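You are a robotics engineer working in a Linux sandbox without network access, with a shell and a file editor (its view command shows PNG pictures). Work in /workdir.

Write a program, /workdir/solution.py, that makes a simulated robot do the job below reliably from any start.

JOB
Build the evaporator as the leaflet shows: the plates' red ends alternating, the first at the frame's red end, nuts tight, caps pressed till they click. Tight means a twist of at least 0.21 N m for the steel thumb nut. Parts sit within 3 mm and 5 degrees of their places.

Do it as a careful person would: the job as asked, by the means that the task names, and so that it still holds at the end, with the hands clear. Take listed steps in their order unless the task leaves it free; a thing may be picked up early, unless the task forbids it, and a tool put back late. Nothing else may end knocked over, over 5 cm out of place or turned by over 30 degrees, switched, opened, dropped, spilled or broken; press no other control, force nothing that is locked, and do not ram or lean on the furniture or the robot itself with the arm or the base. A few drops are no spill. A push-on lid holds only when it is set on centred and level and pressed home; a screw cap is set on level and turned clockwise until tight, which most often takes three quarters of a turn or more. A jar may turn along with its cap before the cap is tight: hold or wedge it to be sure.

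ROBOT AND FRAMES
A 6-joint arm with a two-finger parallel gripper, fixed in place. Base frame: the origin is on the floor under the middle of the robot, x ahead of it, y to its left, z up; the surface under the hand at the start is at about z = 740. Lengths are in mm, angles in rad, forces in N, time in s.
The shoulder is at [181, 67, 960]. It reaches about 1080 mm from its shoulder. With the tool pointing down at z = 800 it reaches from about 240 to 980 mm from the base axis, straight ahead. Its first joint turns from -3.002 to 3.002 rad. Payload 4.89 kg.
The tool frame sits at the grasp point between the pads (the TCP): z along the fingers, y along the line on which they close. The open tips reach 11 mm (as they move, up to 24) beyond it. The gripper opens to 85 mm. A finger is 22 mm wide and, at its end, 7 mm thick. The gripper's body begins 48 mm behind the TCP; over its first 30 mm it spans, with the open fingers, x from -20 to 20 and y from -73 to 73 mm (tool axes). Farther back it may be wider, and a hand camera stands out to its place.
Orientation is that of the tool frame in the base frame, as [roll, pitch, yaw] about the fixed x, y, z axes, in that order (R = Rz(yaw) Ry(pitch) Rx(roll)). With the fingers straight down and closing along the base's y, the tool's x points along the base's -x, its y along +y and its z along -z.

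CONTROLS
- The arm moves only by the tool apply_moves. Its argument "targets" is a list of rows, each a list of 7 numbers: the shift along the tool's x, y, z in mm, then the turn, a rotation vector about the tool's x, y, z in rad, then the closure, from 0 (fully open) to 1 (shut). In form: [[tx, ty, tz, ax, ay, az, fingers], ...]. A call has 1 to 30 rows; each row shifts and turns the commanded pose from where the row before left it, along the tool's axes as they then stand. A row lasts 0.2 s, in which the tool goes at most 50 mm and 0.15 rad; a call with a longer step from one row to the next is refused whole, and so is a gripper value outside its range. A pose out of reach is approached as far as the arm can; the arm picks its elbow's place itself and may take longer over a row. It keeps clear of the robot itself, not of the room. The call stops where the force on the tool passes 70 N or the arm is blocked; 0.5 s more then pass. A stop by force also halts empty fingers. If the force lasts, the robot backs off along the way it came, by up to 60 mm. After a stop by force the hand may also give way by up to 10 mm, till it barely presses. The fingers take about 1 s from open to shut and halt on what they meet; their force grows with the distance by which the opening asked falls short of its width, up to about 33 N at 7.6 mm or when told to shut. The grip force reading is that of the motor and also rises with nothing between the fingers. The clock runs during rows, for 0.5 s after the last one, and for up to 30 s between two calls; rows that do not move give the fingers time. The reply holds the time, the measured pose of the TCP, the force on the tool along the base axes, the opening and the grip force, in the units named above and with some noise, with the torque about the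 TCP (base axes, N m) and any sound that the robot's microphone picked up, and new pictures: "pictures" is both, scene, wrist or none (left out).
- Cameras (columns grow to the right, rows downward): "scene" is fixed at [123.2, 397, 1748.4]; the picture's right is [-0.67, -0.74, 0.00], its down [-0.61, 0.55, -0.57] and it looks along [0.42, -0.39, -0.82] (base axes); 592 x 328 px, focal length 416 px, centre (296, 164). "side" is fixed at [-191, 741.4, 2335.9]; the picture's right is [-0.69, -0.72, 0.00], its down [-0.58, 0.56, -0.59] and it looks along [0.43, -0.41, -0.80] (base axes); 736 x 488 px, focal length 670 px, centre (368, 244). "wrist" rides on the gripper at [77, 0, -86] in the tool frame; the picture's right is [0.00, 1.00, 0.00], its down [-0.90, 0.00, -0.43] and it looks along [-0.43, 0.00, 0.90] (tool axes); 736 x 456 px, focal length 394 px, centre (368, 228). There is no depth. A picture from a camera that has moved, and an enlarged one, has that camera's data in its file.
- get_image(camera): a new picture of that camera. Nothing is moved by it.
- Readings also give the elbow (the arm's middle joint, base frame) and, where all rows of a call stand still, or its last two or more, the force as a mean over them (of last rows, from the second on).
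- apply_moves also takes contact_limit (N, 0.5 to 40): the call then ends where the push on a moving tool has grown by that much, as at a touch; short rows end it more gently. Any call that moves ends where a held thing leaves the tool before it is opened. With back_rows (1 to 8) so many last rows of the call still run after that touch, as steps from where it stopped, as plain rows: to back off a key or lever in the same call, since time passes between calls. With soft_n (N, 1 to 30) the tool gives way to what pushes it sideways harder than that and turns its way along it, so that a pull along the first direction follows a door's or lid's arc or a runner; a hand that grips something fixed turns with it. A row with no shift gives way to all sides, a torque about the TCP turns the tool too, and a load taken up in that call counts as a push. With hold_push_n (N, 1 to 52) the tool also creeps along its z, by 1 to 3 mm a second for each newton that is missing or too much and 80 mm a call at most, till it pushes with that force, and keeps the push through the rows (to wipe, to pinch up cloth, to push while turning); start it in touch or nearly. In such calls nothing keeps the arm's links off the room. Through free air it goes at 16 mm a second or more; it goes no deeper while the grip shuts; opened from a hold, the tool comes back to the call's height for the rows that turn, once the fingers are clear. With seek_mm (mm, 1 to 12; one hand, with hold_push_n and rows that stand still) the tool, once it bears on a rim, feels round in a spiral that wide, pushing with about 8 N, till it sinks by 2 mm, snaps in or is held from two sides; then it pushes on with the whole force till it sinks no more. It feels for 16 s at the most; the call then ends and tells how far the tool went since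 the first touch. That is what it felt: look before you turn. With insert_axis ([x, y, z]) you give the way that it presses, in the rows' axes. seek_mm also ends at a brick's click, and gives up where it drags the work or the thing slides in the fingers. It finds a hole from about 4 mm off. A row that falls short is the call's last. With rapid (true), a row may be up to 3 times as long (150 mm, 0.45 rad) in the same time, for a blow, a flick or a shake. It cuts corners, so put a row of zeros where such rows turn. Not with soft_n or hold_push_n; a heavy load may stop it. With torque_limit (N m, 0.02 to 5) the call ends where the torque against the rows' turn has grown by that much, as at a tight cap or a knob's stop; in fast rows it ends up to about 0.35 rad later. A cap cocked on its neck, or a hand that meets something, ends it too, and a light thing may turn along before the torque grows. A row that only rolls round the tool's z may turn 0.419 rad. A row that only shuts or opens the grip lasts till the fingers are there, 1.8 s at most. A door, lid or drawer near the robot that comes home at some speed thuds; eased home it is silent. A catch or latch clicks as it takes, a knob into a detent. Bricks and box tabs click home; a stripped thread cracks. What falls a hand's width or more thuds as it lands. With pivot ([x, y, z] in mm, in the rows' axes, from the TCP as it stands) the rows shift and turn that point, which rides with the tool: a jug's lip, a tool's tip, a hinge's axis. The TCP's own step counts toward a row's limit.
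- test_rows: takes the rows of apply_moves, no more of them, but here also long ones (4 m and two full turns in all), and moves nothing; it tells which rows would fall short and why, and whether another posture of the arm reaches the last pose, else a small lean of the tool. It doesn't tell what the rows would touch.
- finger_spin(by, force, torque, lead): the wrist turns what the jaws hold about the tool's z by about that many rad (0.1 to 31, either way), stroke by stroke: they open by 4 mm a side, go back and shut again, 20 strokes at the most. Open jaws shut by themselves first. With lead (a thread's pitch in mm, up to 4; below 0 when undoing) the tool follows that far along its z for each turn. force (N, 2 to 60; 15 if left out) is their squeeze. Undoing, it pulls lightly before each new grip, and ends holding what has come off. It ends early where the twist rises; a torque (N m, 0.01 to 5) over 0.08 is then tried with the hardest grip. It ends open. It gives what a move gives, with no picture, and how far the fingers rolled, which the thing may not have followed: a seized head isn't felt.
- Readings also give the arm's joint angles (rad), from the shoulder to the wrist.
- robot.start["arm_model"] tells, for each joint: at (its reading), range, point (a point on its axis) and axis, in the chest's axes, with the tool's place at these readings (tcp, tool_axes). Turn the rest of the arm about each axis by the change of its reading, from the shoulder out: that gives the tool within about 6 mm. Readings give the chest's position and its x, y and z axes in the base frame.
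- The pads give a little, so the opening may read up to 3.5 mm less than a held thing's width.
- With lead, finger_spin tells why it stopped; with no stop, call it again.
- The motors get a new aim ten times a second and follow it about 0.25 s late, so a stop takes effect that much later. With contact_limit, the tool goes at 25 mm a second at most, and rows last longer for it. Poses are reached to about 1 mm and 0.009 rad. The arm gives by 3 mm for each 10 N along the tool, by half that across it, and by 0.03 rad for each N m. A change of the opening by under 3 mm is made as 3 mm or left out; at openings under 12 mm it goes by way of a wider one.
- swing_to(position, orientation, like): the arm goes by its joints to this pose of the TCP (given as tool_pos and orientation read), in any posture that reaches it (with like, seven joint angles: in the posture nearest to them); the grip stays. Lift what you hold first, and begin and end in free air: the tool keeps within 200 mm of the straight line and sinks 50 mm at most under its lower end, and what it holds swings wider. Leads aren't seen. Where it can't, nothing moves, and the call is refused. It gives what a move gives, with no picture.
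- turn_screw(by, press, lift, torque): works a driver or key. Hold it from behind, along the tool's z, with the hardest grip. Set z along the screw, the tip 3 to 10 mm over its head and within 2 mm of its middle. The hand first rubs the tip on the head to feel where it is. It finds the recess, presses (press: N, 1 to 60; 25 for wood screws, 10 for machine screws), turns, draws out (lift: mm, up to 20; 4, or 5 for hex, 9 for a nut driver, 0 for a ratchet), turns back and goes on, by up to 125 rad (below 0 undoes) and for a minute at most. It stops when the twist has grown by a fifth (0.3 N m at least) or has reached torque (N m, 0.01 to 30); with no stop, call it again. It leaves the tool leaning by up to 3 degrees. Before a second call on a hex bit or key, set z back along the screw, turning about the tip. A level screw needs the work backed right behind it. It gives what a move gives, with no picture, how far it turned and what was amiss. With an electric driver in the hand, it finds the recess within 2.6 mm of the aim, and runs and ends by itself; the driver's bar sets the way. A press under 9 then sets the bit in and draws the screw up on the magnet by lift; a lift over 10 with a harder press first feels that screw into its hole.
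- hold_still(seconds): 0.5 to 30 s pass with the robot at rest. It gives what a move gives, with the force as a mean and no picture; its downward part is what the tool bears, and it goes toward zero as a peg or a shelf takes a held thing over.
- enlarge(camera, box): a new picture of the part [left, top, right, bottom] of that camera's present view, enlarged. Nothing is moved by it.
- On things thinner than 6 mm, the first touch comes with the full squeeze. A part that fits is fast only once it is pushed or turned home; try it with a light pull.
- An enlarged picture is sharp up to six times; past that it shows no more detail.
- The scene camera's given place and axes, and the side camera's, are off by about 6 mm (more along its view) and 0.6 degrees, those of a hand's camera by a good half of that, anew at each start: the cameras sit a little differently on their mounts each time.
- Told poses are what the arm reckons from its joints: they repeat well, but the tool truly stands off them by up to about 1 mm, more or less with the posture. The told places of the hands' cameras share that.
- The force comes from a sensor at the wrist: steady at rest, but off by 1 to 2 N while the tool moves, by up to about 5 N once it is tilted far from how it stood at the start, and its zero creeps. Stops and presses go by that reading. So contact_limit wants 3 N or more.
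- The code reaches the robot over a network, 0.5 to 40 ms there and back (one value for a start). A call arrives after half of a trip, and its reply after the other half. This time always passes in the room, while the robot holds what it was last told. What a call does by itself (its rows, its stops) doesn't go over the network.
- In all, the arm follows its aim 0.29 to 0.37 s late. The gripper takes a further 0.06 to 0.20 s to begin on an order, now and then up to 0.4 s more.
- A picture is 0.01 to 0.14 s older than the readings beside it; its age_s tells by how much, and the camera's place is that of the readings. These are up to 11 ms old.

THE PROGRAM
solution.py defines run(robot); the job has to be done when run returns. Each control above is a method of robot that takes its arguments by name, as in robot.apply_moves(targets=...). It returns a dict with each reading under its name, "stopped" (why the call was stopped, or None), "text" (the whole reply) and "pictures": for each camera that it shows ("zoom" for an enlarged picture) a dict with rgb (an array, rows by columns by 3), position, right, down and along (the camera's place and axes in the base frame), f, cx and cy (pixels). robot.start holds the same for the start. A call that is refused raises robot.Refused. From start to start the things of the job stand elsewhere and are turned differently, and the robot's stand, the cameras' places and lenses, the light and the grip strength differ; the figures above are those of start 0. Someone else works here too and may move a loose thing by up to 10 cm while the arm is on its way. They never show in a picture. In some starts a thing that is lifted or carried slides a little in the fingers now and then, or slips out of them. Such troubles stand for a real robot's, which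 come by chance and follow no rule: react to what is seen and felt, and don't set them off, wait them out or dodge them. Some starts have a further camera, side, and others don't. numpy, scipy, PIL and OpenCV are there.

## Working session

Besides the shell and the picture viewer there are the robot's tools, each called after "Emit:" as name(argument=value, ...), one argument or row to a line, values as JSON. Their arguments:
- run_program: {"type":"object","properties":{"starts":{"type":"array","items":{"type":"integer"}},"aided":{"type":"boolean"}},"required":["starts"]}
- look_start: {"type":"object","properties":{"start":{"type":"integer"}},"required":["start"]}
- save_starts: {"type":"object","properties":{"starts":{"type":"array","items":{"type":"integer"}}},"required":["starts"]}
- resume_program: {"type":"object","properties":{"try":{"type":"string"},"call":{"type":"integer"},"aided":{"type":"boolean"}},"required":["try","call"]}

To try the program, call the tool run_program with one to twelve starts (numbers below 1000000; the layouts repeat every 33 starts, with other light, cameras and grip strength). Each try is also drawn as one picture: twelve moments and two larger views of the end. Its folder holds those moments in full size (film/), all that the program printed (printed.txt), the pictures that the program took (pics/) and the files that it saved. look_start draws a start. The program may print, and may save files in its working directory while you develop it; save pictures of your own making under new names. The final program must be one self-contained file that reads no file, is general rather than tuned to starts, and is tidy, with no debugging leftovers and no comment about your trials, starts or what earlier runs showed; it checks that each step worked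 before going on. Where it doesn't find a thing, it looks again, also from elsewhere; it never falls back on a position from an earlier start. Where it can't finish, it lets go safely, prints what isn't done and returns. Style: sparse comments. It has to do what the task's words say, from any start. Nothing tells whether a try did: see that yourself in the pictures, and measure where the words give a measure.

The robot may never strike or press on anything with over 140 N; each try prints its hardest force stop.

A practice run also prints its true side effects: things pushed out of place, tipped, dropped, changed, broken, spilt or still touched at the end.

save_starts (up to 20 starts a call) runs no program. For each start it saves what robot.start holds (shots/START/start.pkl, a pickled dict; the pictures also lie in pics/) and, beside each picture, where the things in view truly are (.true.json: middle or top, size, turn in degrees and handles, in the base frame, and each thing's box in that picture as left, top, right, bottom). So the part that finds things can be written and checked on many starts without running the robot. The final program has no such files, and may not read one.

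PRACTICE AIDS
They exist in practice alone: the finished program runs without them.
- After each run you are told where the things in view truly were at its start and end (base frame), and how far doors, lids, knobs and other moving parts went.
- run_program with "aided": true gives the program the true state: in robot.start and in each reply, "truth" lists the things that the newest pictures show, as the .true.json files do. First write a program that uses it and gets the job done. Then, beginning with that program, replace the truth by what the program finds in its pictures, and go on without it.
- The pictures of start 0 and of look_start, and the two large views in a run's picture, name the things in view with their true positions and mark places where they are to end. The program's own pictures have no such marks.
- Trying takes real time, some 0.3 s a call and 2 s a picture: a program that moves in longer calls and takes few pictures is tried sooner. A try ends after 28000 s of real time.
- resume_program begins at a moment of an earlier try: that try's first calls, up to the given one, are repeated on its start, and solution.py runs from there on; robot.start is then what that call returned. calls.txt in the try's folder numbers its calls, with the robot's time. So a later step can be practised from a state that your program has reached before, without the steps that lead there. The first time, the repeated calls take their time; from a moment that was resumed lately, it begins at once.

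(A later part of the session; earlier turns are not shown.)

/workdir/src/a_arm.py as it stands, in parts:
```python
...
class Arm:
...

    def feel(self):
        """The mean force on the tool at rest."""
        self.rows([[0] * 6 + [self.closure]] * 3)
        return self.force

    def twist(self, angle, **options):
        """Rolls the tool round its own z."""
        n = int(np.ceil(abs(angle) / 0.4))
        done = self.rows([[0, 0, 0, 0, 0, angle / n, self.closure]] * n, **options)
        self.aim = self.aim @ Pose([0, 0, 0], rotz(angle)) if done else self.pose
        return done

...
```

```bash
cd /workdir && cat src/b_see.py
```

```text
# ---------------------------------------------------------------- the parts' edges

BLUE, RED, YELLOW, DARK, BEAD, ANY, STEEL = range(7)
SHADES = {BLUE: (-1, 0, 1), RED: (1, -1, 0), YELLOW: (0, 1, -1), DARK: (-1 / 3,) * 3, STEEL: (1, 0, -1)}
LEAST_STEP = vec(0.12, 0.12, 0.12, 0.12, 0.15, 0.05, 0.12)


def samples(points, tangents, kind, low, fillet):
    """Rows of: point, the point that counts instead where its wall faces the camera (NaN: none), tangent, fillet, kind."""
    return np.column_stack([points, low, tangents, np.tile([fillet, kind], (len(points), 1))])


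def line(a, b, z, kind, n, wall=0.0, fillet=0.0):
    """An edge that has its colour on the left."""
    a, b = vec(*a, z), vec(*b, z)
    points = a + np.outer((np.arange(n) + 0.5) / n, b - a)
    return samples(points, np.tile(unit(b - a), (n, 1)), kind, points - wall * UP, fillet)


def ring(x, y, z, radius, kind, n, wall=0.0, flare=0.0, hole=False):
    a = (np.arange(n) + 0.5) * 2 * np.pi / n
    out = np.column_stack([np.cos(a), np.sin(a), 0 * a])
    points = vec(x, y, z) + radius * out
    return samples(points, np.cross(UP, out) * (-1 if hole else 1), kind, points + flare * out - wall * UP, 0)


def roller(radius, half, kind):
    """The edges of a cylinder that lies along y; of a coloured one, only the outline."""
    a = np.linspace(-1, 1, 12)
    axis, out = radius * UP, np.column_stack([np.sin(a), 0 * a, np.cos(a)])
    ends = [samples(axis + [0, s * half, 0] + radius * out, np.cross(out, [0, s, 0]), kind,
                    axis + [0, s * half, 0] + radius * out * (1 if kind == ANY else -1), 0) for s in (-1, 1)]
    return np.vstack(ends + [line((0, s - s * half), (0, s * half - s), radius, kind, 10, fillet=radius) for s in (-1, 1)])


def box(low, high):
    return vec(*low), vec(*high)


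STUDS = [(-33, -46), (33, 46), (33, -46), (-33, 46)]
PINS = [(-91, 0), (91, 0)]
PORTS = [(69, -13.5), (69, 13.5), (-69, -13.5), (-69, 13.5)]
RACK, BED, PIN_TOP, STUD_TOP, PLATE_PITCH = 14.0, 24.0, 73.5, 81.0, 4.0
COVER_TOP, PORT_TOP = 6.0, 32.0
STACK_TOP = BED + 8 * PLATE_PITCH
LEAFLET_WIDTH = 425.0


def frame_edges():
    rim = dict(wall=7.6, fillet=1.5)
    return np.vstack([line((-114, -58), (100, -58), 12.9, BLUE, 50, **rim),
                      line((100, 58), (-114, 58), 12.9, BLUE, 50, **rim),
                      line((-118.1, 56), (-118.1, -56), 12.9, BLUE, 56, **rim),
                      line((118.3, -56), (118.3, 56), 12.9, RED, 36, **rim),
                      line((103.75, -56), (103.75, -32), 14.4, BLUE, 10), line((103.75, 32), (103.75, 56), 14.4, BLUE, 10)]
                     + [ring(x, y, STUD_TOP, 3.15, ANY, 20, wall=np.nan) for x, y in STUDS])


def plate_edges():
    edges = [line((-76, -25.2), (76, -25.2), 3, BEAD, 40), line((50, 25.1), (-50, 25.1), 3, BEAD, 28),
             line((83.5, 26), (83.5, 8), 3.7, RED, 8), line((83.5, -8), (83.5, -26), 3.7, RED, 8),
             line((100, 8), (100, 21), 3.7, RED, 6, wall=3), line((100, -21), (100, -8), 3.7, RED, 6, wall=3)]
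    for s in (-1, 1):
        edges += [line((s * 80.9, -21), (s * 80.9, -7), 3, BEAD, 8), line((s * 55.1, 22), (s * 62.9, 2), 3, BEAD, 8),
                  line((s * 67, -1.4), (s * 77, -2.6), 3, BEAD, 5), ring(s * 68.9, 13.4, 3, 9.77, BEAD, 24)]
    return np.vstack(edges)


def cover_edges():
    corners = [(-105, -57), (105, -57), (105, 57), (-105, 57)]
    return np.vstack([line(a, b, COVER_TOP, BLUE, int(norm(vec(*a) - b) / 4), wall=np.nan)
                      for a, b in zip(corners, corners[1:] + corners)]
                     + [ring(x, y, PORT_TOP, 5.5, DARK, 24) for x, y in PORTS])


FIXED = 1e5
# How firmly a fit holds on to: shift x, y, z; turn x, y, z; the swell of all edges by blur or glare.
LEVEL = vec(0.02, 0.02, FIXED, FIXED, FIXED, 1, FIXED)
RAISED = vec(0.02, 0.02, 1, FIXED, FIXED, 1, FIXED)
TILTED = vec(0.02, 0.02, 0.05, 2, 2, 1, FIXED)
ROUND = vec(0.02, 0.02, FIXED, FIXED, FIXED, FIXED, 2)
CENTRED = vec(0.02, 0.02, FIXED, FIXED, FIXED, FIXED, FIXED)
PINCHED = vec(0.02, 0.02, 0.05, FIXED, 2, 1, FIXED)
SLIDING = vec(2, 2, 0.02, FIXED, FIXED, FIXED, 2)
STILL = np.full(7, FIXED)
WIDE, NEAR = (9, 6, 4, 2.5, 1.5, 1.2), (4, 2.5, 1.5, 1.2)


class Part:
    """A kind of part; its origin is the middle of its underside, and x points to its red end."""

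    def __init__(self, name, edges, size, hold, count=1, width=0.0, opening=0.0, tips=0.0, waist=0.0):
        self.name, self.edges, self.height, self.hold, self.count = name, edges, size[2], hold, count
        self.box = box((-size[0] / 2, -size[1] / 2, 0), (size[0] / 2, size[1] / 2, size[2]))
        self.corners = np.array(list(product(*zip(*self.box))))
        self.round, self.span = size[0] == size[1], max(20.0, 0.6 * size[1])
        # Its width between the pads, their opening on the way in, the heights of their tips and of the hold.
        self.width, self.opening, self.tips, self.waist = width, opening, tips, waist


FRAME = Part("frame", frame_edges(), (240, 120, 14), TILTED)
PLATE = Part("channel plate", plate_edges(), (200, 56, 4), TILTED, 8, width=56, opening=70, tips=-2.5, waist=1.5)
COVER = Part("pressure plate", cover_edges(), (210, 114, 6), TILTED, width=12, opening=34, tips=8.5, waist=15)
NUT = Part("nut", ring(0, 0, 15, 4.3, DARK, 32), (28, 28, 15), ROUND, 4, width=27.5, opening=46, tips=2.5, waist=10)
CAP = Part("cap", ring(0, 0, 17.5, 10.85, YELLOW, 48, wall=17, flare=0.4), (22, 22, 18), ROUND, 4,
           width=21.6, opening=40, tips=9, waist=14)
LYING_NUT = Part("lying nut", roller(13.6, 5, ANY), (28, 20, 28), LEVEL, width=15, opening=36, tips=6, waist=14)
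LYING_CAP = Part("lying cap", roller(10.6, 8.8, YELLOW), (22, 18, 22), LEVEL, width=18, opening=36, tips=4, waist=11)
FAMILY = {part: kinds for kinds in [(PLATE,), (COVER,), (NUT, LYING_NUT), (CAP, LYING_CAP)] for part in kinds}
STUD_EDGES = ring(0, 0, STUD_TOP - 2, 4, STEEL, 40, wall=np.nan)
PORT_EDGES = ring(0, 0, STACK_TOP + PORT_TOP - 0.5, 5.5, DARK, 32)
NUT_RIM = ring(0, 0, 15, 13.45, ANY, 56, wall=np.nan)
NUT_FACE = np.vstack([NUT_RIM, ring(0, 0, 15, 4.3, ANY, 24, hole=True)])


def finger_boxes(gap):
    y, z = gap / 2, tip_reach(gap)
    one = [((-12, y - 0.5, z - 40), (12, y + 8.5, z + 0.5)), ((-15, y + 2, z - 80), (15, y + 19, z - 8)),
           ((-21, y - 8, -60), (21, y + 26, z - 42)), ((-15, y, -70), (15, 75, z - 52))]
    return [box(lo, hi) for lo, hi in one] + [box((lo[0], -hi[1], lo[2]), (hi[0], -lo[1], hi[2])) for lo, hi in one]


# ---------------------------------------------------------------- pictures

def camera_of(picture):
    axes = np.array([picture["right"], picture["down"], picture["along"]], float).T
    return Pose(picture["position"], Rotation.from_matrix(axes).as_matrix())


class View:
    """A picture of the hand camera, which is told to sit at `eye` on the tool and truly sits off that by `mount`."""

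    def __init__(self, picture, eye, mount, gap, screens):
        self.f, self.centre = picture["f"], vec(picture["cx"] - 0.5, picture["cy"] - 0.5)
        self.told = camera_of(picture)
        self.tool = self.told @ eye.inv()
        self.screens = [(self.tool, b) for b in finger_boxes(gap)] + screens
        self.remount(mount)
        rgb = picture["rgb"].astype(np.float32)
        grey = rgb[(np.ptp(rgb, axis=2) < 0.3 * rgb.mean(2)) & (rgb.mean(2) > 70) & (rgb.max(2) < 250)]
        white = np.median(grey[grey.sum(1) >= np.median(grey.sum(1))], 0) if len(grey) > 2000 else vec(1, 1, 1)
        self.rgb = rgb / (150 * white / white.mean()).astype(np.float32)

    def sample(self, kind, uv):
        """At a grid of pixels, the shade in which a kind of edge stands out."""
        rgb = cv2.remap(self.rgb, uv.astype(np.float32), None, cv2.INTER_LINEAR, borderMode=cv2.BORDER_REPLICATE)
        if kind == ANY:
            return np.log(rgb + 0.15)
        return -np.log(rgb.mean(2) + 0.15) if kind == BEAD else rgb @ np.float32(SHADES[kind])

    def remount(self, mount):
        self.camera = self.told @ Pose(mount[:3], rotv(mount[3:]))

    def pixels(self, points):
        p = self.camera.inv().at(points)
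        return self.f * p[..., :2] / np.maximum(p[..., 2:], 1) + self.centre

    def rays(self, uv):
        uv = np.asarray(uv, float)
        return np.concatenate([(uv - self.centre) / self.f, np.ones(uv.shape[:-1] + (1,))], -1) @ self.camera.R.T

    def on_level(self, uv, z):
        d = self.rays(uv)
        return self.camera.t + d * (z - self.camera.t[2]) / np.minimum(d[..., 2:], -0.05)

    def in_line(self, a, b, within):
        """Whether two points lie on much the same line of sight."""
        return norm(np.subtract(*self.on_level(self.pixels([a, b]), TABLE))) < within

    def inside(self, uv):
        h, w = self.rgb.shape[:2]
        return ((uv > 1) & (uv < [w - 2, h - 2])).all(-1)

    def shows(self, points, screens=()):
        """Which points lie in the picture with no known box in front of them."""
        points = np.atleast_2d(points)
        seen = self.inside(self.pixels(points))
        for pose, (low, high) in [*self.screens, *screens]:
            local = pose.inv()
            eye = local.at(self.camera.t)
            way = local.at(points) - eye + 1e-9
            a, b = (low - eye) / way, (high - eye) / way
            seen &= np.maximum(np.minimum(a, b).max(1), 0) > np.minimum(np.maximum(a, b).min(1), 1)
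        return seen

    def match(self, edges, pose, reach, screens=()):
        """Looks across each edge for its like. Gives the model points, the normals of the planes through the
        camera and the edges found, which were found, which should show, and a pixel's size."""
        eye = self.camera.t
        P, T, kind = pose.at(edges[:, :3]), edges[:, 6:9] @ pose.R.T, edges[:, 10].astype(int)
        facing = (np.cross(T, pose.R[:, 2]) * (eye - P)).sum(1) > 0
        usable = ~facing | np.isfinite(edges[:, 5])
        P = np.where((facing & usable)[:, None], pose.at(edges[:, 3:6]), P)
        out = unit(np.cross(T, eye - P))
        P = P + out * edges[:, 9:10]
        pixel = float(np.median(np.linalg.norm(P - eye, axis=1))) / self.f
        step, blur = pixel / 2, max(0.9 * pixel, reach / 8)
        k = int((reach + 3 * max(blur, 1)) / step)
        s = np.arange(-k, k + 1) * step
        uv = self.pixels(P[:, None] + out[:, None] * s[:, None])
        shown = usable & self.inside(uv).all(1) & self.shows(P + out, screens) & self.shows(P - out, screens)
        score = np.zeros(uv.shape[:2])
        for c in np.unique(kind):
            i = kind == c
            cut = self.sample(c, uv[i]).astype(float)
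            if c == BEAD:
                sigma = max(blur, 0.9) / step
                score[i] = -2 * sigma ** 2 * gaussian_filter1d(cut, sigma, axis=1, order=2, mode="nearest")
            else:
                slope = -2.5 * blur / step * gaussian_filter1d(cut, blur / step, axis=1, order=1, mode="nearest")
                score[i] = np.sqrt((slope ** 2).mean(2)) if c == ANY else slope
        rows = np.arange(len(P))
        peak = np.zeros(score.shape, bool)
        peak[:, 1:-1] = (score[:, 1:-1] >= score[:, :-2]) & (score[:, 1:-1] > score[:, 2:])
        peak &= (np.abs(s) <= reach) & (score > LEAST_STEP[kind, None])
        j = np.argmax(np.where(peak, score * (1 - 0.4 * (s / reach) ** 2), -1), 1).clip(1, 2 * k - 1)
        a, b, c = score[rows, j - 1], score[rows, j], score[rows, j + 1]
        offset = s[j] + step * np.clip(0.5 * (a - c) / np.minimum(a - 2 * b + c, -1e-9), -1, 1)
        normal = unit(np.cross(T, eye - P - out * offset[:, None]))
        return P, normal, shown & peak.any(1), shown, pixel


def solve(J, miss, scale, hold, held=0.0):
    """A robust least-squares step; `hold` ties each unknown to where it was at first, `held` ago."""
    x = np.zeros(J.shape[1])
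    for spread in (4, 2, 1, 1):
        w = 1 / (1 + ((miss + J @ x) / (spread * scale)) ** 2)
        x = -np.linalg.solve(J.T @ (J * w[:, None]) + np.diag(hold ** 2), J.T @ (w * miss) + hold ** 2 * held)
    return x


def pose_terms(pose, P, normal):
    local = normal @ pose.R
    return np.hstack([local, np.cross(pose.inv().at(P), local)])


class Fit:
    """The pose at which some edges best match a view, and the share of the visible ones that agree."""

    def __init__(self, edges, pose, view, hold, reaches=NEAR, screens=()):
        moved = np.zeros(7)
        for reach in reaches:
            pixel = norm(pose.t - view.camera.t) / view.f
            P, normal, found, shown, pixel = view.match(edges, pose, max(reach, 1.6 * pixel), screens)
            J = np.column_stack([pose_terms(pose, P, normal), np.ones(len(P))])[found]
            miss = (normal * (P - view.camera.t)).sum(1)[found]
            x = solve(J, miss, max(reach / 5, pixel / 3), hold, moved)
            pose, moved = pose @ Pose(x[:3], rotv(x[3:6])), moved + np.r_[x[:6], 0]
        agree = np.abs(miss + J @ x) < max(0.45, 0.7 * pixel)
        self.pose, self.count, self.share = pose, int(agree.sum()), agree.sum() / max(shown.sum(), 1)
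        self.firmness = float(np.linalg.eigvalsh(J[agree, :2].T @ J[agree, :2])[0])

    def good(self, share=0.6, firmness=5.0):
        return self.share >= share and self.firmness >= firmness


def refit(part, pose, view, share, reaches=NEAR):
    """A part's pose near where it is thought to be, or None; a nut whose bore glints is known by its rim."""
    fits = (Fit(edges, pose, view, part.hold, reaches) for edges in [part.edges] + [NUT_FACE] * (part is NUT))
    return next((fit.pose for fit in fits if fit.good(share, 4)), None)


def calibrate(views, pose):
    """The hand camera's true place on its mount and the frame's pose, from several views of the frame."""
    mount, hold = np.zeros(6), np.r_[0.3, 0.3, 0.3, 60, 60, 60, LEVEL[:6]]
    for reach in (9, 7, 5, 3, 2, 1.5, 1.2):
        J, miss = [], []
        for view in views:
            view.remount(mount)
            P, normal, found, _, _ = view.match(FRAME.edges, pose, reach)
            J.append(np.hstack([-pose_terms(view.camera, P, normal), pose_terms(pose, P, normal)])[found])
            miss.append((normal * (P - view.camera.t)).sum(1)[found])
        x = solve(np.vstack(J), np.concatenate(miss), reach / 4, hold, np.r_[mount, np.zeros(6)])
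        mount, pose = mount + x[:6], pose @ Pose(x[6:9], rotv(x[9:]))
    return mount, pose


# ---------------------------------------------------------------- finding parts

def patches(view, colour, z):
    """Patches of a colour, laid on the level z: middle, length, width, and the heading of the long side."""
    r, g, b = cv2.split(cv2.GaussianBlur(view.rgb, (0, 0), 0.7))
    mask = {"red": (r > 1.45 * g) & (r - g > 0.15), "blue": (b > 1.4 * r) & (b - r > 0.12) & (b > 1.1 * g),
            "yellow": (g > 1.7 * b) & (g - b > 0.2) & (g > 0.72 * r), "brass": (r > 1.2 * b) & (r - b > 0.1)}[colour]
    for contour in cv2.findContours(mask.astype(np.uint8), cv2.RETR_EXTERNAL, cv2.CHAIN_APPROX_NONE)[0]:
        if len(contour) >= 12:
            points = view.on_level(contour[:, 0], z)[:, :2].astype(np.float32)
            middle, (length, width), angle = cv2.minAreaRect(points)
            yield vec(*middle, z), max(length, width), min(length, width), np.radians(angle + 90 * (width > length))


def heading_across(a, b):
    return np.arctan2(*(a - b)[1::-1]) + np.pi / 2


def guess_frames(view):
    for middle, length, width, heading in patches(view, "red", TABLE + 12):
        if 50 < length < 135 and width < 34:
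            for side in (-1, 1):
                for slide in [0] if length > 110 else [length / 2 - 60, 60 - length / 2]:
                    yield flat(*middle[:2], TABLE, heading + side * np.pi / 2) @ Pose([-112, slide, 0])


def guess_plates(view):
    for z in (TABLE + RACK, TABLE):
        tabs = [p[0] for p in patches(view, "red", z + 3.7) if 13 < p[1] < 30 and p[2] > 8]
        for a, b in permutations(tabs, 2):
            if 29 < norm(a - b) < 39:
                yield flat(*(a + b)[:2] / 2, z, heading_across(a, b)) @ Pose([-91.5, 0, 0])


def guess_covers(view):
    for middle, length, width, heading in patches(view, "blue", TABLE + COVER_TOP):
        if 150 < length < 235 and 90 < width < 135:
            for slide in [0] if length > 200 else [length / 2 - 105, 105 - length / 2]:
                yield flat(*middle[:2], TABLE, heading) @ Pose([slide, 0, 0])


def guess_aslant(part, view, known):
    """Ways in which a fallen plate may lie, from a pair of its red tabs or of its ports that no known one has."""
    colour, mark = ("red", vec(91.5, 17, 3.7)) if part is PLATE else ("brass", vec(69, 13.5, PORT_TOP))
    taken = [view.pixels(pose.at(mark * [x, y, 1])) for pose in known for x in (-1, 1) for y in (-1, 1)]
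    eye, span = view.camera.t, 2 * mark[1]
    rays = [p[0] - eye for p in patches(view, colour, TABLE) if 12 < p[1] < 48 and p[2] > 0.35 * p[1]
            and all(norm(view.pixels(p[0]) - uv) > 10 for uv in taken)]
    for (a, b), roll in product(permutations(rays, 2), np.arange(-0.9, 1, 0.3)):
        rise = b * span * np.sin(roll) / b[2]
        depth = max(np.roots([(b - a) @ (b - a), 2 * (b - a) @ rise, rise @ rise - span ** 2]).real)
        middle, y = eye + (depth * (a + b) + rise) / 2, unit(depth * (b - a) + rise)
        if -15 < middle[2] - mark[2] - TABLE < 110 and view.shows(middle)[0]:
            x = unit(np.cross(y, UP))
            for pitch in np.arange(-0.5, 0.55, 0.1):
                R = np.column_stack([x, y, np.cross(x, y)]) @ rotv([0, pitch, 0])
                pose = Pose(middle - R @ (mark * [1, 0, 1]), R)
                if -20 < pose.at(part.corners)[:, 2].min() - TABLE < 90:
                    yield pose


def guess_caps(view, z):
    """Yellow patches of a cap's size, and both ends of longer ones."""
    for middle, length, width, heading in patches(view, "yellow", z + 9):
        if 16 < width < 45 and length < 75:
            for slide in [0] if length < 36 else [0, length / 2 - 13, 13 - length / 2]:
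                yield flat(*middle[:2], z).shifted(slide * rotz(heading)[:, 0])


def guess_nuts(view, z, screens, lying=False):
    """Dark spots of a bore's size in an even grey ring; for lying nuts, grey patches that glint and stand alone."""
    h, w = view.rgb.shape[:2]
    corners = view.on_level([[0, 0], [w, 0], [0, h], [w, h]], z)[:, :2]
    low = np.maximum(corners.min(0), view.camera.t[:2] - 550)
    high = np.minimum(corners.max(0), view.camera.t[:2] + 550)
    x, y = np.meshgrid(np.arange(low[0], high[0]), np.arange(low[1], high[1]))
    uv = view.pixels(np.dstack([x, y, np.full(x.shape, z + NUT.height)]))
    dark, tint = view.sample(BEAD, uv), np.ptp(view.sample(ANY, uv), axis=2)
    radius = np.hypot(*np.mgrid[-24:25, -24:25])

    def mean(image, inner, outer):
        kernel = ((radius >= inner) & (radius <= outer)).astype(np.float32)
        return cv2.filter2D(image, -1, kernel / kernel.sum())

    if lying:
        detail = np.abs(mean(dark, 0, 1) - mean(dark, 0, 4)).clip(0, 0.1)
        score = 6 * (cv2.GaussianBlur(detail, (0, 0), 6) - mean(detail, 19, 24))
    else:
        around = mean(dark, 6.5, 11)
        score = mean(dark, 0, 3.3) - around - 1.5 * np.sqrt(np.maximum(mean(dark ** 2, 6.5, 11) - around ** 2, 0))
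    score *= view.inside(uv) * (mean(tint, 6.5, 11) < 0.25)
    rows, cols = np.nonzero((score > 0.08) & (score == cv2.dilate(score, np.ones((15, 15), np.uint8))))
    poses = [flat(x[rows[i], cols[i]], y[rows[i], cols[i]], z) for i in np.argsort(-score[rows, cols])]
    return [pose for pose in poses if view.shows(pose.t + NUT.height * UP, screens)[0]][:12 if lying else 30]


def distinct(part, fits, view):
    """The poses of the good fits, the surest first, without those that stand for the same part."""
    kept = []
    for fit in sorted(fits, key=lambda f: -f.count - 10 * (f.pose.t[2] > TABLE + RACK / 2)):
        if fit.good() and fit.count > 0.33 * len(part.edges) and not any(view.in_line(fit.pose.t, p.t, 18) for p in kept):
            kept.append(fit.pose)
    return kept


def find_plates(part, view, fallen=False, known=()):
    """The frames or plates of a kind in a view: flat ones, and where one has fallen also slanted ones."""
    guesses = {FRAME: guess_frames, PLATE: guess_plates, COVER: guess_covers}[part](view)
    rough = [Fit(part.edges, pose, view, LEVEL, WIDE) for pose in guesses]
    fits = [Fit(part.edges, fit.pose, view, RAISED if part is PLATE else TILTED) for fit in rough if fit.good(0.2)]
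    if fallen:
        sure = [*known, *(fit.pose for fit in fits if fit.good(0.88))]
        rough = [Fit(part.edges, pose, view, TILTED, WIDE[:3]) for pose in guess_aslant(part, view, sure)]
        best = sorted(rough, key=lambda fit: -fit.count)[:16]
        fits += [fit for fit in (Fit(part.edges, fit.pose, view, TILTED, WIDE[1:]) for fit in best) if fit.good(0.7)]
    return distinct(part, fits, view)


def upside_down(part, pose, view):
    """Whether the top of a nut or cap shows a sharp ring: the nut's boss or the cap's mouth."""
    radius = 8.5 if part is NUT else 7.0
    a, r = np.meshgrid(np.arange(0, 6.28, 0.35 / radius), radius + 0.35 * np.arange(-6, 7))
    uv = view.pixels(pose.at(np.dstack([r * np.cos(a), r * np.sin(a), 0 * a + part.height])))
    face = cv2.GaussianBlur(view.sample(BEAD, uv), (0, 0), 0.8)
    across, along = (np.abs(slope[2:-2]).max(0) for slope in np.gradient(face))
    return np.mean(across - 1.5 * along) > 0.012


def find_round(part, view, z, screens):
    """The nuts or caps that stand on a level, either way up."""
    if part is CAP:
        fits = [Fit(CAP.edges, pose, view, ROUND, WIDE[1:], screens) for pose in guess_caps(view, z)]
    else:
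        fits = [Fit(NUT.edges, pose, view, ROUND, NEAR[1:], screens) for pose in guess_nuts(view, z, screens)]
        fits = [fit for fit in fits if fit.good(0.9) and (
            Fit(NUT_RIM, fit.pose, view, STILL, [1.6]).share > 0.3 or upside_down(NUT, fit.pose, view))]
    return distinct(part, fits, view)


def find_lying(part, view, z, screens, standing):
    guesses = guess_caps(view, z) if part is LYING_CAP else guess_nuts(view, z, screens, True)
    fits = [Fit(part.edges, pose @ flat(0, 0, 0, turn) @ Pose([0, 2, 0]), view, LEVEL, WIDE[1:], screens)
            for pose in guesses if not any(view.in_line(pose.t, other.t, 18) for other in standing)
            for turn in np.arange(14) * np.pi / 7]
    return distinct(part, fits, view)


def find_leaflet(first, second):
    """The standing leaflet, as a list of one box or none, from the print that two views have in common."""
    sift = cv2.SIFT_create(contrastThreshold=0.02)
    (keys, looks), (keys2, looks2) = (
        sift.detectAndCompute(cv2.convertScaleAbs(v.rgb.mean(2), alpha=150), None) for v in (first, second))
    if min(len(keys), len(keys2)) < 30:
        return []
    pairs = [m for m, n in cv2.BFMatcher().knnMatch(looks, looks2, k=2) if m.distance < 0.85 * n.distance]
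    a = unit(first.rays(np.reshape([keys[m.queryIdx].pt for m in pairs], (-1, 2))))
    b = unit(second.rays(np.reshape([keys2[m.trainIdx].pt for m in pairs], (-1, 2))))
    across, base = np.cross(a, b), second.camera.t - first.camera.t
    depth = (np.cross(base, b) * across).sum(1) / ((across ** 2).sum(1) + 1e-12)
    points = first.camera.t + a * depth[:, None]
    points = points[(np.abs(unit(across) @ base) < 3) & (depth > 80) & (depth < 900) & (points[:, 2] > TABLE + 30)]
    best = points[:0]
    for p, q, r in np.random.default_rng(0).choice(points, (400, 3)) if len(points) >= 20 else []:
        normal = unit(np.cross(q - p, r - p))
        near = points[np.abs((points - p) @ normal) < 5]
        if norm(normal[:2]) > 0.5 and len(near) > len(best):
            best = near
    if len(best) < 20:
        return []
    normal = np.linalg.svd(best - best.mean(0), full_matrices=False)[2][2]
    normal *= np.sign(normal @ (first.camera.t - best[0]))
    along = unit(np.cross(UP, normal))
    pose = Pose(best.mean(0), np.column_stack([along, np.cross(normal, along), normal]))
    x, y, _ = np.sort(pose.inv().at(best), axis=0).T
    margin = np.clip(LEAFLET_WIDTH - (x[-2] - x[1]), 20, 60)
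    return [(pose, box((x[1] - margin, (TABLE - pose.t[2]) / pose.R[2, 1], -120), (x[-2] + margin, y[-2] + 25, 2)))]
```

```bash
cd /workdir && sed -n 288,410p src/c_job.py; cat dev/trace.py
```

```text
        raise Failed("the frame is no longer to be seen")

    def see_held(self, view, lifted=True):
        """Fits the part between the fingers; a round one that has been lifted can only have slid down."""
        part = self.held
        hold = SLIDING if lifted and part.round else PINCHED if lifted and part is COVER else part.hold
        for reaches in NEAR, (14,) + WIDE:
            fit = Fit(NUT_FACE if part is NUT else part.edges, view.tool @ self.in_hand, view, hold, reaches)
            if fit.good(0.6, 0.5 if hold is SLIDING else 3):
                seen = view.tool.inv() @ fit.pose
                self.in_hand = squared(part, seen) if part in (PLATE, COVER) else seen
                return True
        return False

    # ---- picking up

    def choose_grip(self, part, pose):
        """The most upright grip that the arm reaches with room for the fingers and that has not missed yet, or None."""
        others = [(p, kind.box) for kind, poses in self.loose.items() for p in poses if 8 < apart(p, pose) < 250]
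        boxes = self.leaflet + others + self.bulk() + self.studs() + [(self.frame, FRAME.box)]
        boxes += [rack for rack in self.racks if apart(rack[0], pose) < 200]
        if part in (PLATE, COVER):
            boxes.append((on_table(pose), box((-200, -200, -50), (200, 200, -5))))
            racked = abs(pose.t[2] - TABLE - RACK) < 3 and any(apart(pose, berth) < 20 for berth in self.berths[PLATE])
            levels = [[grip_on(part, turn, 0, s * lean).shifted([way * slide, 0, -4.5 * (racked and part is PLATE)])
                       for turn, s, way in product((0, np.pi), (-1, 1), (-1, 1))]
                      for slide in range(0, 85 if part is PLATE else 1, 14) for lean in (0, 0.03, 0.06, 0.1, 0.14)]
        else:
            levels = [[grip_on(part, turn, pitch) for turn in np.arange(0, 6.28, 0.131 if part.round else np.pi)]
                      for pitch in (0, 0.1, -0.1, 0.2, -0.2, -0.3, -0.4, -0.5, -0.6, -0.7, -0.8, -0.9)]
        best = (-np.inf, None)
        for grips in levels:
            for grip in grips:
                tool = pose @ grip
                if self.arm.reaches(tool) and self.arm.reaches(tool.shifted(32 * UP)):
                    room = min(self.room(tool.shifted(up * UP), part.opening, boxes) for up in (0, 40))
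                    misses = sum(apart(tool, old) < 20 and abs(tool.R[:, 1] @ old.R[:, 1]) > 0.94 for old in self.missed)
                    worth = min(room, 7) - 0.3 * abs(self.arm.roll(tool))
                    worth -= 6 * misses if part.round else 3 * misses + 0.5 * abs(grip.t[0]) ** 0.5
                    best = (worth, grip) if room > -12 and worth > best[0] else best
            if best[0] > 2:
                break
        return best[1]

    def studs(self):
        return [(self.frame, box((x - 4, y - 4, 0), (x + 4, y + 4, STUD_TOP))) for x, y in STUDS]

    def fetch(self, part):
        """Picks up a part: one that lies on others or has just been lost comes first, else the nearest."""
        def order(item):
            kind, pose = item
            near = self.arm.base if self.lost_at is None else self.lost_at
            return norm(pose.t - near) - 20 * max(0, pose.at(part.corners)[:, 2].max() - TABLE - RACK - 8)

        for _ in range(16):
            self.search(part)
            grips = ((kind, pose, self.choose_grip(kind, pose)) for kind, pose in sorted(self.spare(part), key=order))
            choice = next((choice for choice in grips if choice[2]), None)
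            if choice is None:
                self.loose.update({kind: [] for kind in FAMILY[part]})
            elif self.take(*choice):
                if self.held is part and not self.awry:
                    return
                if part.round:
                    self.stand_up(part)
                else:
                    self.see_held(self.look())
                    self.put_aside()
        raise Failed("no %s could be picked up" % part.name)

    def take(self, part, pose, grip):
        """One try at picking up the part that was seen at a pose."""
        arm, least = self.arm, 0.75 if part in (PLATE, COVER) else 0.6
        self.forget(part, pose)
        self.go(self.raised(pose @ grip), part.opening)
        view = self.look()
        seen = self.notice(part, view, self.lost_at is not None)
        tries = [(p, NEAR) for p in seen + [pose] if apart(p, pose) < part.span] + [(pose, WIDE)]
        pose = next(filter(None, (refit(part, p, view, least, reaches) for p, reaches in tries)), None)
        grip = pose and self.choose_grip(part, pose)
        if not grip:
            self.missed += [arm.aim] * part.round
            return False
        for kind in NUT, CAP:
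            if kind not in FAMILY[part]:
                self.notice(kind, view)
        self.forget(part, pose)
        self.go(self.raised(pose @ grip))
        for up, options in ((32, {}), (0, dict(step=4, contact_limit=6))):
            tool = (pose @ grip).shifted(up * UP)
            arrived = arm.settle(tool, **options) or norm(arm.pose.t - tool.t) < 2.5
            view = self.look()
            seen = refit(part, pose, view, least - 0.15)
            if not (arrived and seen) or apart(seen, pose) > (6 if up else 2.5):
                break
            pose = seen
        else:
            arm.grip(0)
            if self.fits_grip(part):
                self.held, self.in_hand = part, arm.pose.inv() @ pose
                self.awry = upside_down(part, pose, view) if part.round else abs(grip.t[0]) > 8
                self.see_held(self.look(), lifted=False)
                if part is PLATE:
                    self.ease_off()
                self.rise()
                return True
            arm.grip(part.opening)
        self.missed.append(arm.aim)
        self.rise()
        return False

    def ease_off(self):
        """Shifts and turns the plate just gripped away from studs and pins that it would rub on as it rises."""
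        plate = self.arm.aim @ self.in_hand
        posts = self.frame.at([(x, y, plate.t[2] - TABLE) for x, y in STUDS + PINS])

        def gaps(pose):
            return (np.abs(pose.inv().at(posts)) - PLATE.box[1])[:, :2].max(1)

        beside = gaps(plate) > 1
        if np.any(gaps(plate)[beside] < 8):
            eased = (plate @ flat(0, y, 0, turn) for y in (0, -3, 3) for turn in (0, -0.06, 0.06))
            self.arm.move(max(eased, key=lambda pose: gaps(pose)[beside].min()).shifted(2 * UP) @ self.in_hand.inv())


import pickle, base64, traceback
np.set_printoptions(precision=1, suppress=True, linewidth=220, legacy='1.25')
KINDS = [PLATE, COVER, NUT, CAP, LYING_NUT, LYING_CAP]
class TooLong(Exception): pass
class Counted:
    def __init__(s, robot): s.r, s.n, s.start, s.Refused, s.t = robot, FIRST_CALL, robot.start, robot.Refused, 0
    def __getattr__(s, k):
        f = getattr(s.r, k)
        def g(**kw):
            s.n += 1
            if s.n > 1500: raise TooLong
            r = f(**kw); s.t = r.get('time_s', s.t)
            extra = {a: b for a, b in r.items() if 'sound' in a or 'hear' in a or a.startswith('out of') or 'seek' in a}
            if r.get('stopped') or extra:
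                log('   !', {a: b for a, b in kw.items() if a not in ('targets', 'insert_axis')}, r.get('tool_pos'), 'F', r.get('force'), 'gap', r.get('finger_gap'), (r.get('stopped') or '')[:60], extra)
            return r
        return g
LOG = open('log.txt', 'w'); LOOKS = {}; BRIEF = []
def log(*a): print('[%d %.1fs]' % (R.n, R.t), *a, file=LOG, flush=True)
def ps(p): return '%s r%s' % (p.t, np.degrees(turn_of(p.R)))
def fl(p): return '%s y%.1f tilt%.1f' % (p.t, np.degrees(p.yaw), np.degrees(np.arccos(min(1, p.R[2, 2]))))
LAST = []
_fit = Fit.__init__
def fit(s, e, p, *a, **k):
    _fit(s, e, p, *a, **k); s.first = p; LAST[:] = [s]
Fit.__init__ = fit
def lf(): f = LAST[0]; return 'share %.2f n %d firm %.0f z %.1f' % (f.share, f.count, f.firmness, f.pose.t[2])
def lo(): f = LAST[0]; return lf() + ' off %s' % (f.pose.t - f.first.t).round(2).tolist()
def hook(cls, name):
    def deco(f):
        old = getattr(cls, name)
        setattr(cls, name, lambda s, *a, **k: f(s, lambda: old(s, *a, **k), *a, **k))
    return deco
def pack(j):
    P = lambda p: (p.t, p.R)
    return dict(sightings=[(P(a), P(b)) for a, b in j.sightings], base=j.arm.base, eye=P(j.eye), mount=j.mount, frame=P(j.frame or j.eye), leaflet=[(P(p), b) for p, b in j.leaflet], racks=[(P(p), b) for p, b in j.racks],
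                loose=[[P(p) for p in j.loose[k]] for k in KINDS], built=[(KINDS.index(k), P(p)) for k, p in j.built], step=getattr(j, 'step', 0), berths=[[P(p) for p in j.berths.get(k, [])] for k in KINDS[:2]])
def unpack(j, d):
    P = lambda p: Pose(*p); j.eye = P(d['eye'])
    j.mount, j.frame, j.leaflet, j.racks = d['mount'], P(d['frame']), [(P(p), b) for p, b in d['leaflet']], [(P(p), b) for p, b in d['racks']]
    j.loose = {k: [P(p) for p in L] for k, L in zip(KINDS, d['loose'] + [[], []])}; j.built = [(KINDS[k], P(p)) for k, p in d['built']]
    j.sightings = [(P(a), P(b)) for a, b in d.get('sightings', [])]; j.surveys = 1; j.berths = {k: [P(p) for p in L] for k, L in zip(KINDS, d['berths'])} if 'berths' in d else {PLATE: [], COVER: [Pose(d['clearing'])]}
    return d.get('step') or len(j.built) + 1
@hook(Job, 'steps')
def _(s, f):
    def wrapped(i, name, g):
        def h():
            s.step = i; pickle.dump(pack(s), open('state_%d.pkl' % R.n, 'wb')); log('STEP', name); g()
        return name, h
    first = unpack(s, pickle.loads(base64.b64decode(STATE))) if STATE else 0
    return [wrapped(i, *x) for i, x in enumerate(f())][first:LAST_STEP]
LAST_STEP = None
@hook(Job, 'begin')
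def _(s, f):
    f(); log('BEGIN mount', s.mount[:3], np.degrees(s.mount[3:]).round(2).tolist(), 'frame', fl(s.frame), 'leaflet', len(s.leaflet), [len(s.loose[k]) for k in KINDS])
    for k in KINDS[2:4]: log('  ', k.name, [(*p.t[:2].round().astype(int).tolist(), int(norm((p.t - s.arm.base)[:2]))) for p in s.loose[k]])
@hook(Job, 'search')
def _(s, f, part):
    n = R.n
    try: f()
    finally:
        if R.n > n: log('SEARCHED', part.name, R.n - n, [(k.name, fl(p)) for k, p in s.spare(part)]); BRIEF.append('search %s@%d+%d' % (part.name[:5], n, R.n - n))
@hook(Job, 'find_frame')
def _(s, f, *a): log('FIND FRAME'); BRIEF.append('findframe@%d' % R.n); return f()
@hook(Job, 'see_frame')
def _(s, f, *a):
    old = s.frame; r = f(); d = old.inv() @ s.frame
    log('   frame', r, lo(), 'moved', d.t[:2].round(2).tolist(), round(np.degrees(d.yaw), 2)); return r
@hook(Job, 'see_held')
def _(s, f, *a, **k):
    old = s.in_hand; r = f(); d = old.inv() @ s.in_hand
    log('   held', r, lf(), 'moved', d.t.round(2).tolist(), np.degrees(turn_of(d.R)), 'gap', s.arm.gap); return r
@hook(Job, 'take')
def _(s, f, part, pose, grip):
    log(' take', part.name, fl(pose)); r = f()
    if not r: BRIEF.append('miss %s@%d' % (part.name[:5], R.n))
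    log(' take ->', r, lf(), 'gap', s.arm.gap, 'lean %.2f roll %.2f' % (np.arccos(min(1, -s.arm.pose.R[2, 2])), s.arm.roll(s.arm.pose))); return r
@hook(Job, 'stand_up')
def _(s, f, part): log('STAND UP', s.held.name); BRIEF.append('standup %s@%d' % (s.held.name, R.n)); f()
@hook(Job, 'tip_over')
def _(s, f, *a): r = f(); log('  tip', a[2], r); return r
@hook(Job, 'put_aside')
def _(s, f):
    f(); log('PUT ASIDE at', s.arm.pose.t)
    if s.arm.gap > 20: BRIEF.append('aside@%d' % R.n)
@hook(Job, 'aim_at')
def _(s, f, *a):
    r = f(); s.tool = r[0]; s.aims += 1
    if s.held.round: log('   post', lo())
    else: log('   for', (s.frame.inv() @ s.frame_for(r[0])).t[:2].round(2).tolist())
    return r
@hook(Job, 'place')
def _(s, f, *a):
    s.aims = 0; f(); log(' placed: over by', s.arm.pose.t - s.tool.t, 'F', s.arm.force)
    if s.aims > 1: BRIEF.append('aims%d@%d' % (s.aims, R.n))
@hook(Arm, 'seek')
def _(s, f): BRIEF.append('seek@%d' % R.n); f()
@hook(Job, 'is_seated')
def _(s, f, part, seat):
    n = R.n; r = f(); log(' seated', r, lf(), ps((s.frame @ seat).inv() @ LAST[0].pose))
    if R.n > n + 1: BRIEF.append('seated %s@%d' % (r, R.n))
    return r
@hook(Job, 'over_nut')
def _(s, f, *a):
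    r = f(); log('   over', a[0], lo()); return r
@hook(Job, 'check_grip')
def _(s, f):
    try: f()
    except Slipped: nm = s.held.name if s.held else 'none'; log('SLIPPED', nm, 'gap', s.arm.gap, s.arm.pose.t); BRIEF.append('slip %s@%d' % (nm[:5], R.n)); raise
TW = []; FS = []
@hook(Arm, 'twist')
def _(s, f, a, **k):
    r = f()
    if a > 0: TW.append(round(s.read['wrist_torque'][2], 2)); FS.append(norm(s.force[:2]))
    return r
@hook(Job, 'stroke')
def _(s, f, *a):
    TW.clear(); FS.clear(); r = f(); log('   stroke', np.round(r, 2).tolist(), 'to %.2f' % s.arm.roll(s.arm.pose), TW, 'F %.1f' % max(FS)); return r
@hook(Job, 'add_cap')
def _(s, f, *a):
    try: f()
    finally: log(' sounds', s.arm.sounds)
@hook(Job, 'look')
def _(s, f):
    v = f(); LOOKS[R.n] = dict(pack(s), gap=s.arm.gap, held=s.held and (KINDS.index(s.held), s.in_hand.t, s.in_hand.R)); return v
_run = run
def run(robot):
    global R
    R = Counted(robot)
    if STATE: R.start = dict(R.start, pictures=dict(wrist=dict(position=[0, 0, 0], right=[1, 0, 0], down=[0, 1, 0], along=[0, 0, 1]), scene=None))
    try: _run(R)
    except Exception: log(traceback.format_exc()); print(traceback.format_exc()[-300:])
    log('END'); print(R.n, *BRIEF); pickle.dump(LOOKS, open('looks.pkl', 'wb'))
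```

```bash
cd /workdir && cp -r src /tmp/src_v6 && python - <<'E'
p='src/a_arm.py'; s=open(p).read()
a=s.index('    def feel(self):'); b=s.index('    def twist(self')
s=s[:a]+s[b:]
open(p,'w').write(s)
E
grep -n "\.force\b" src/*.py; python mk.py
```

```text
1530 lines
```

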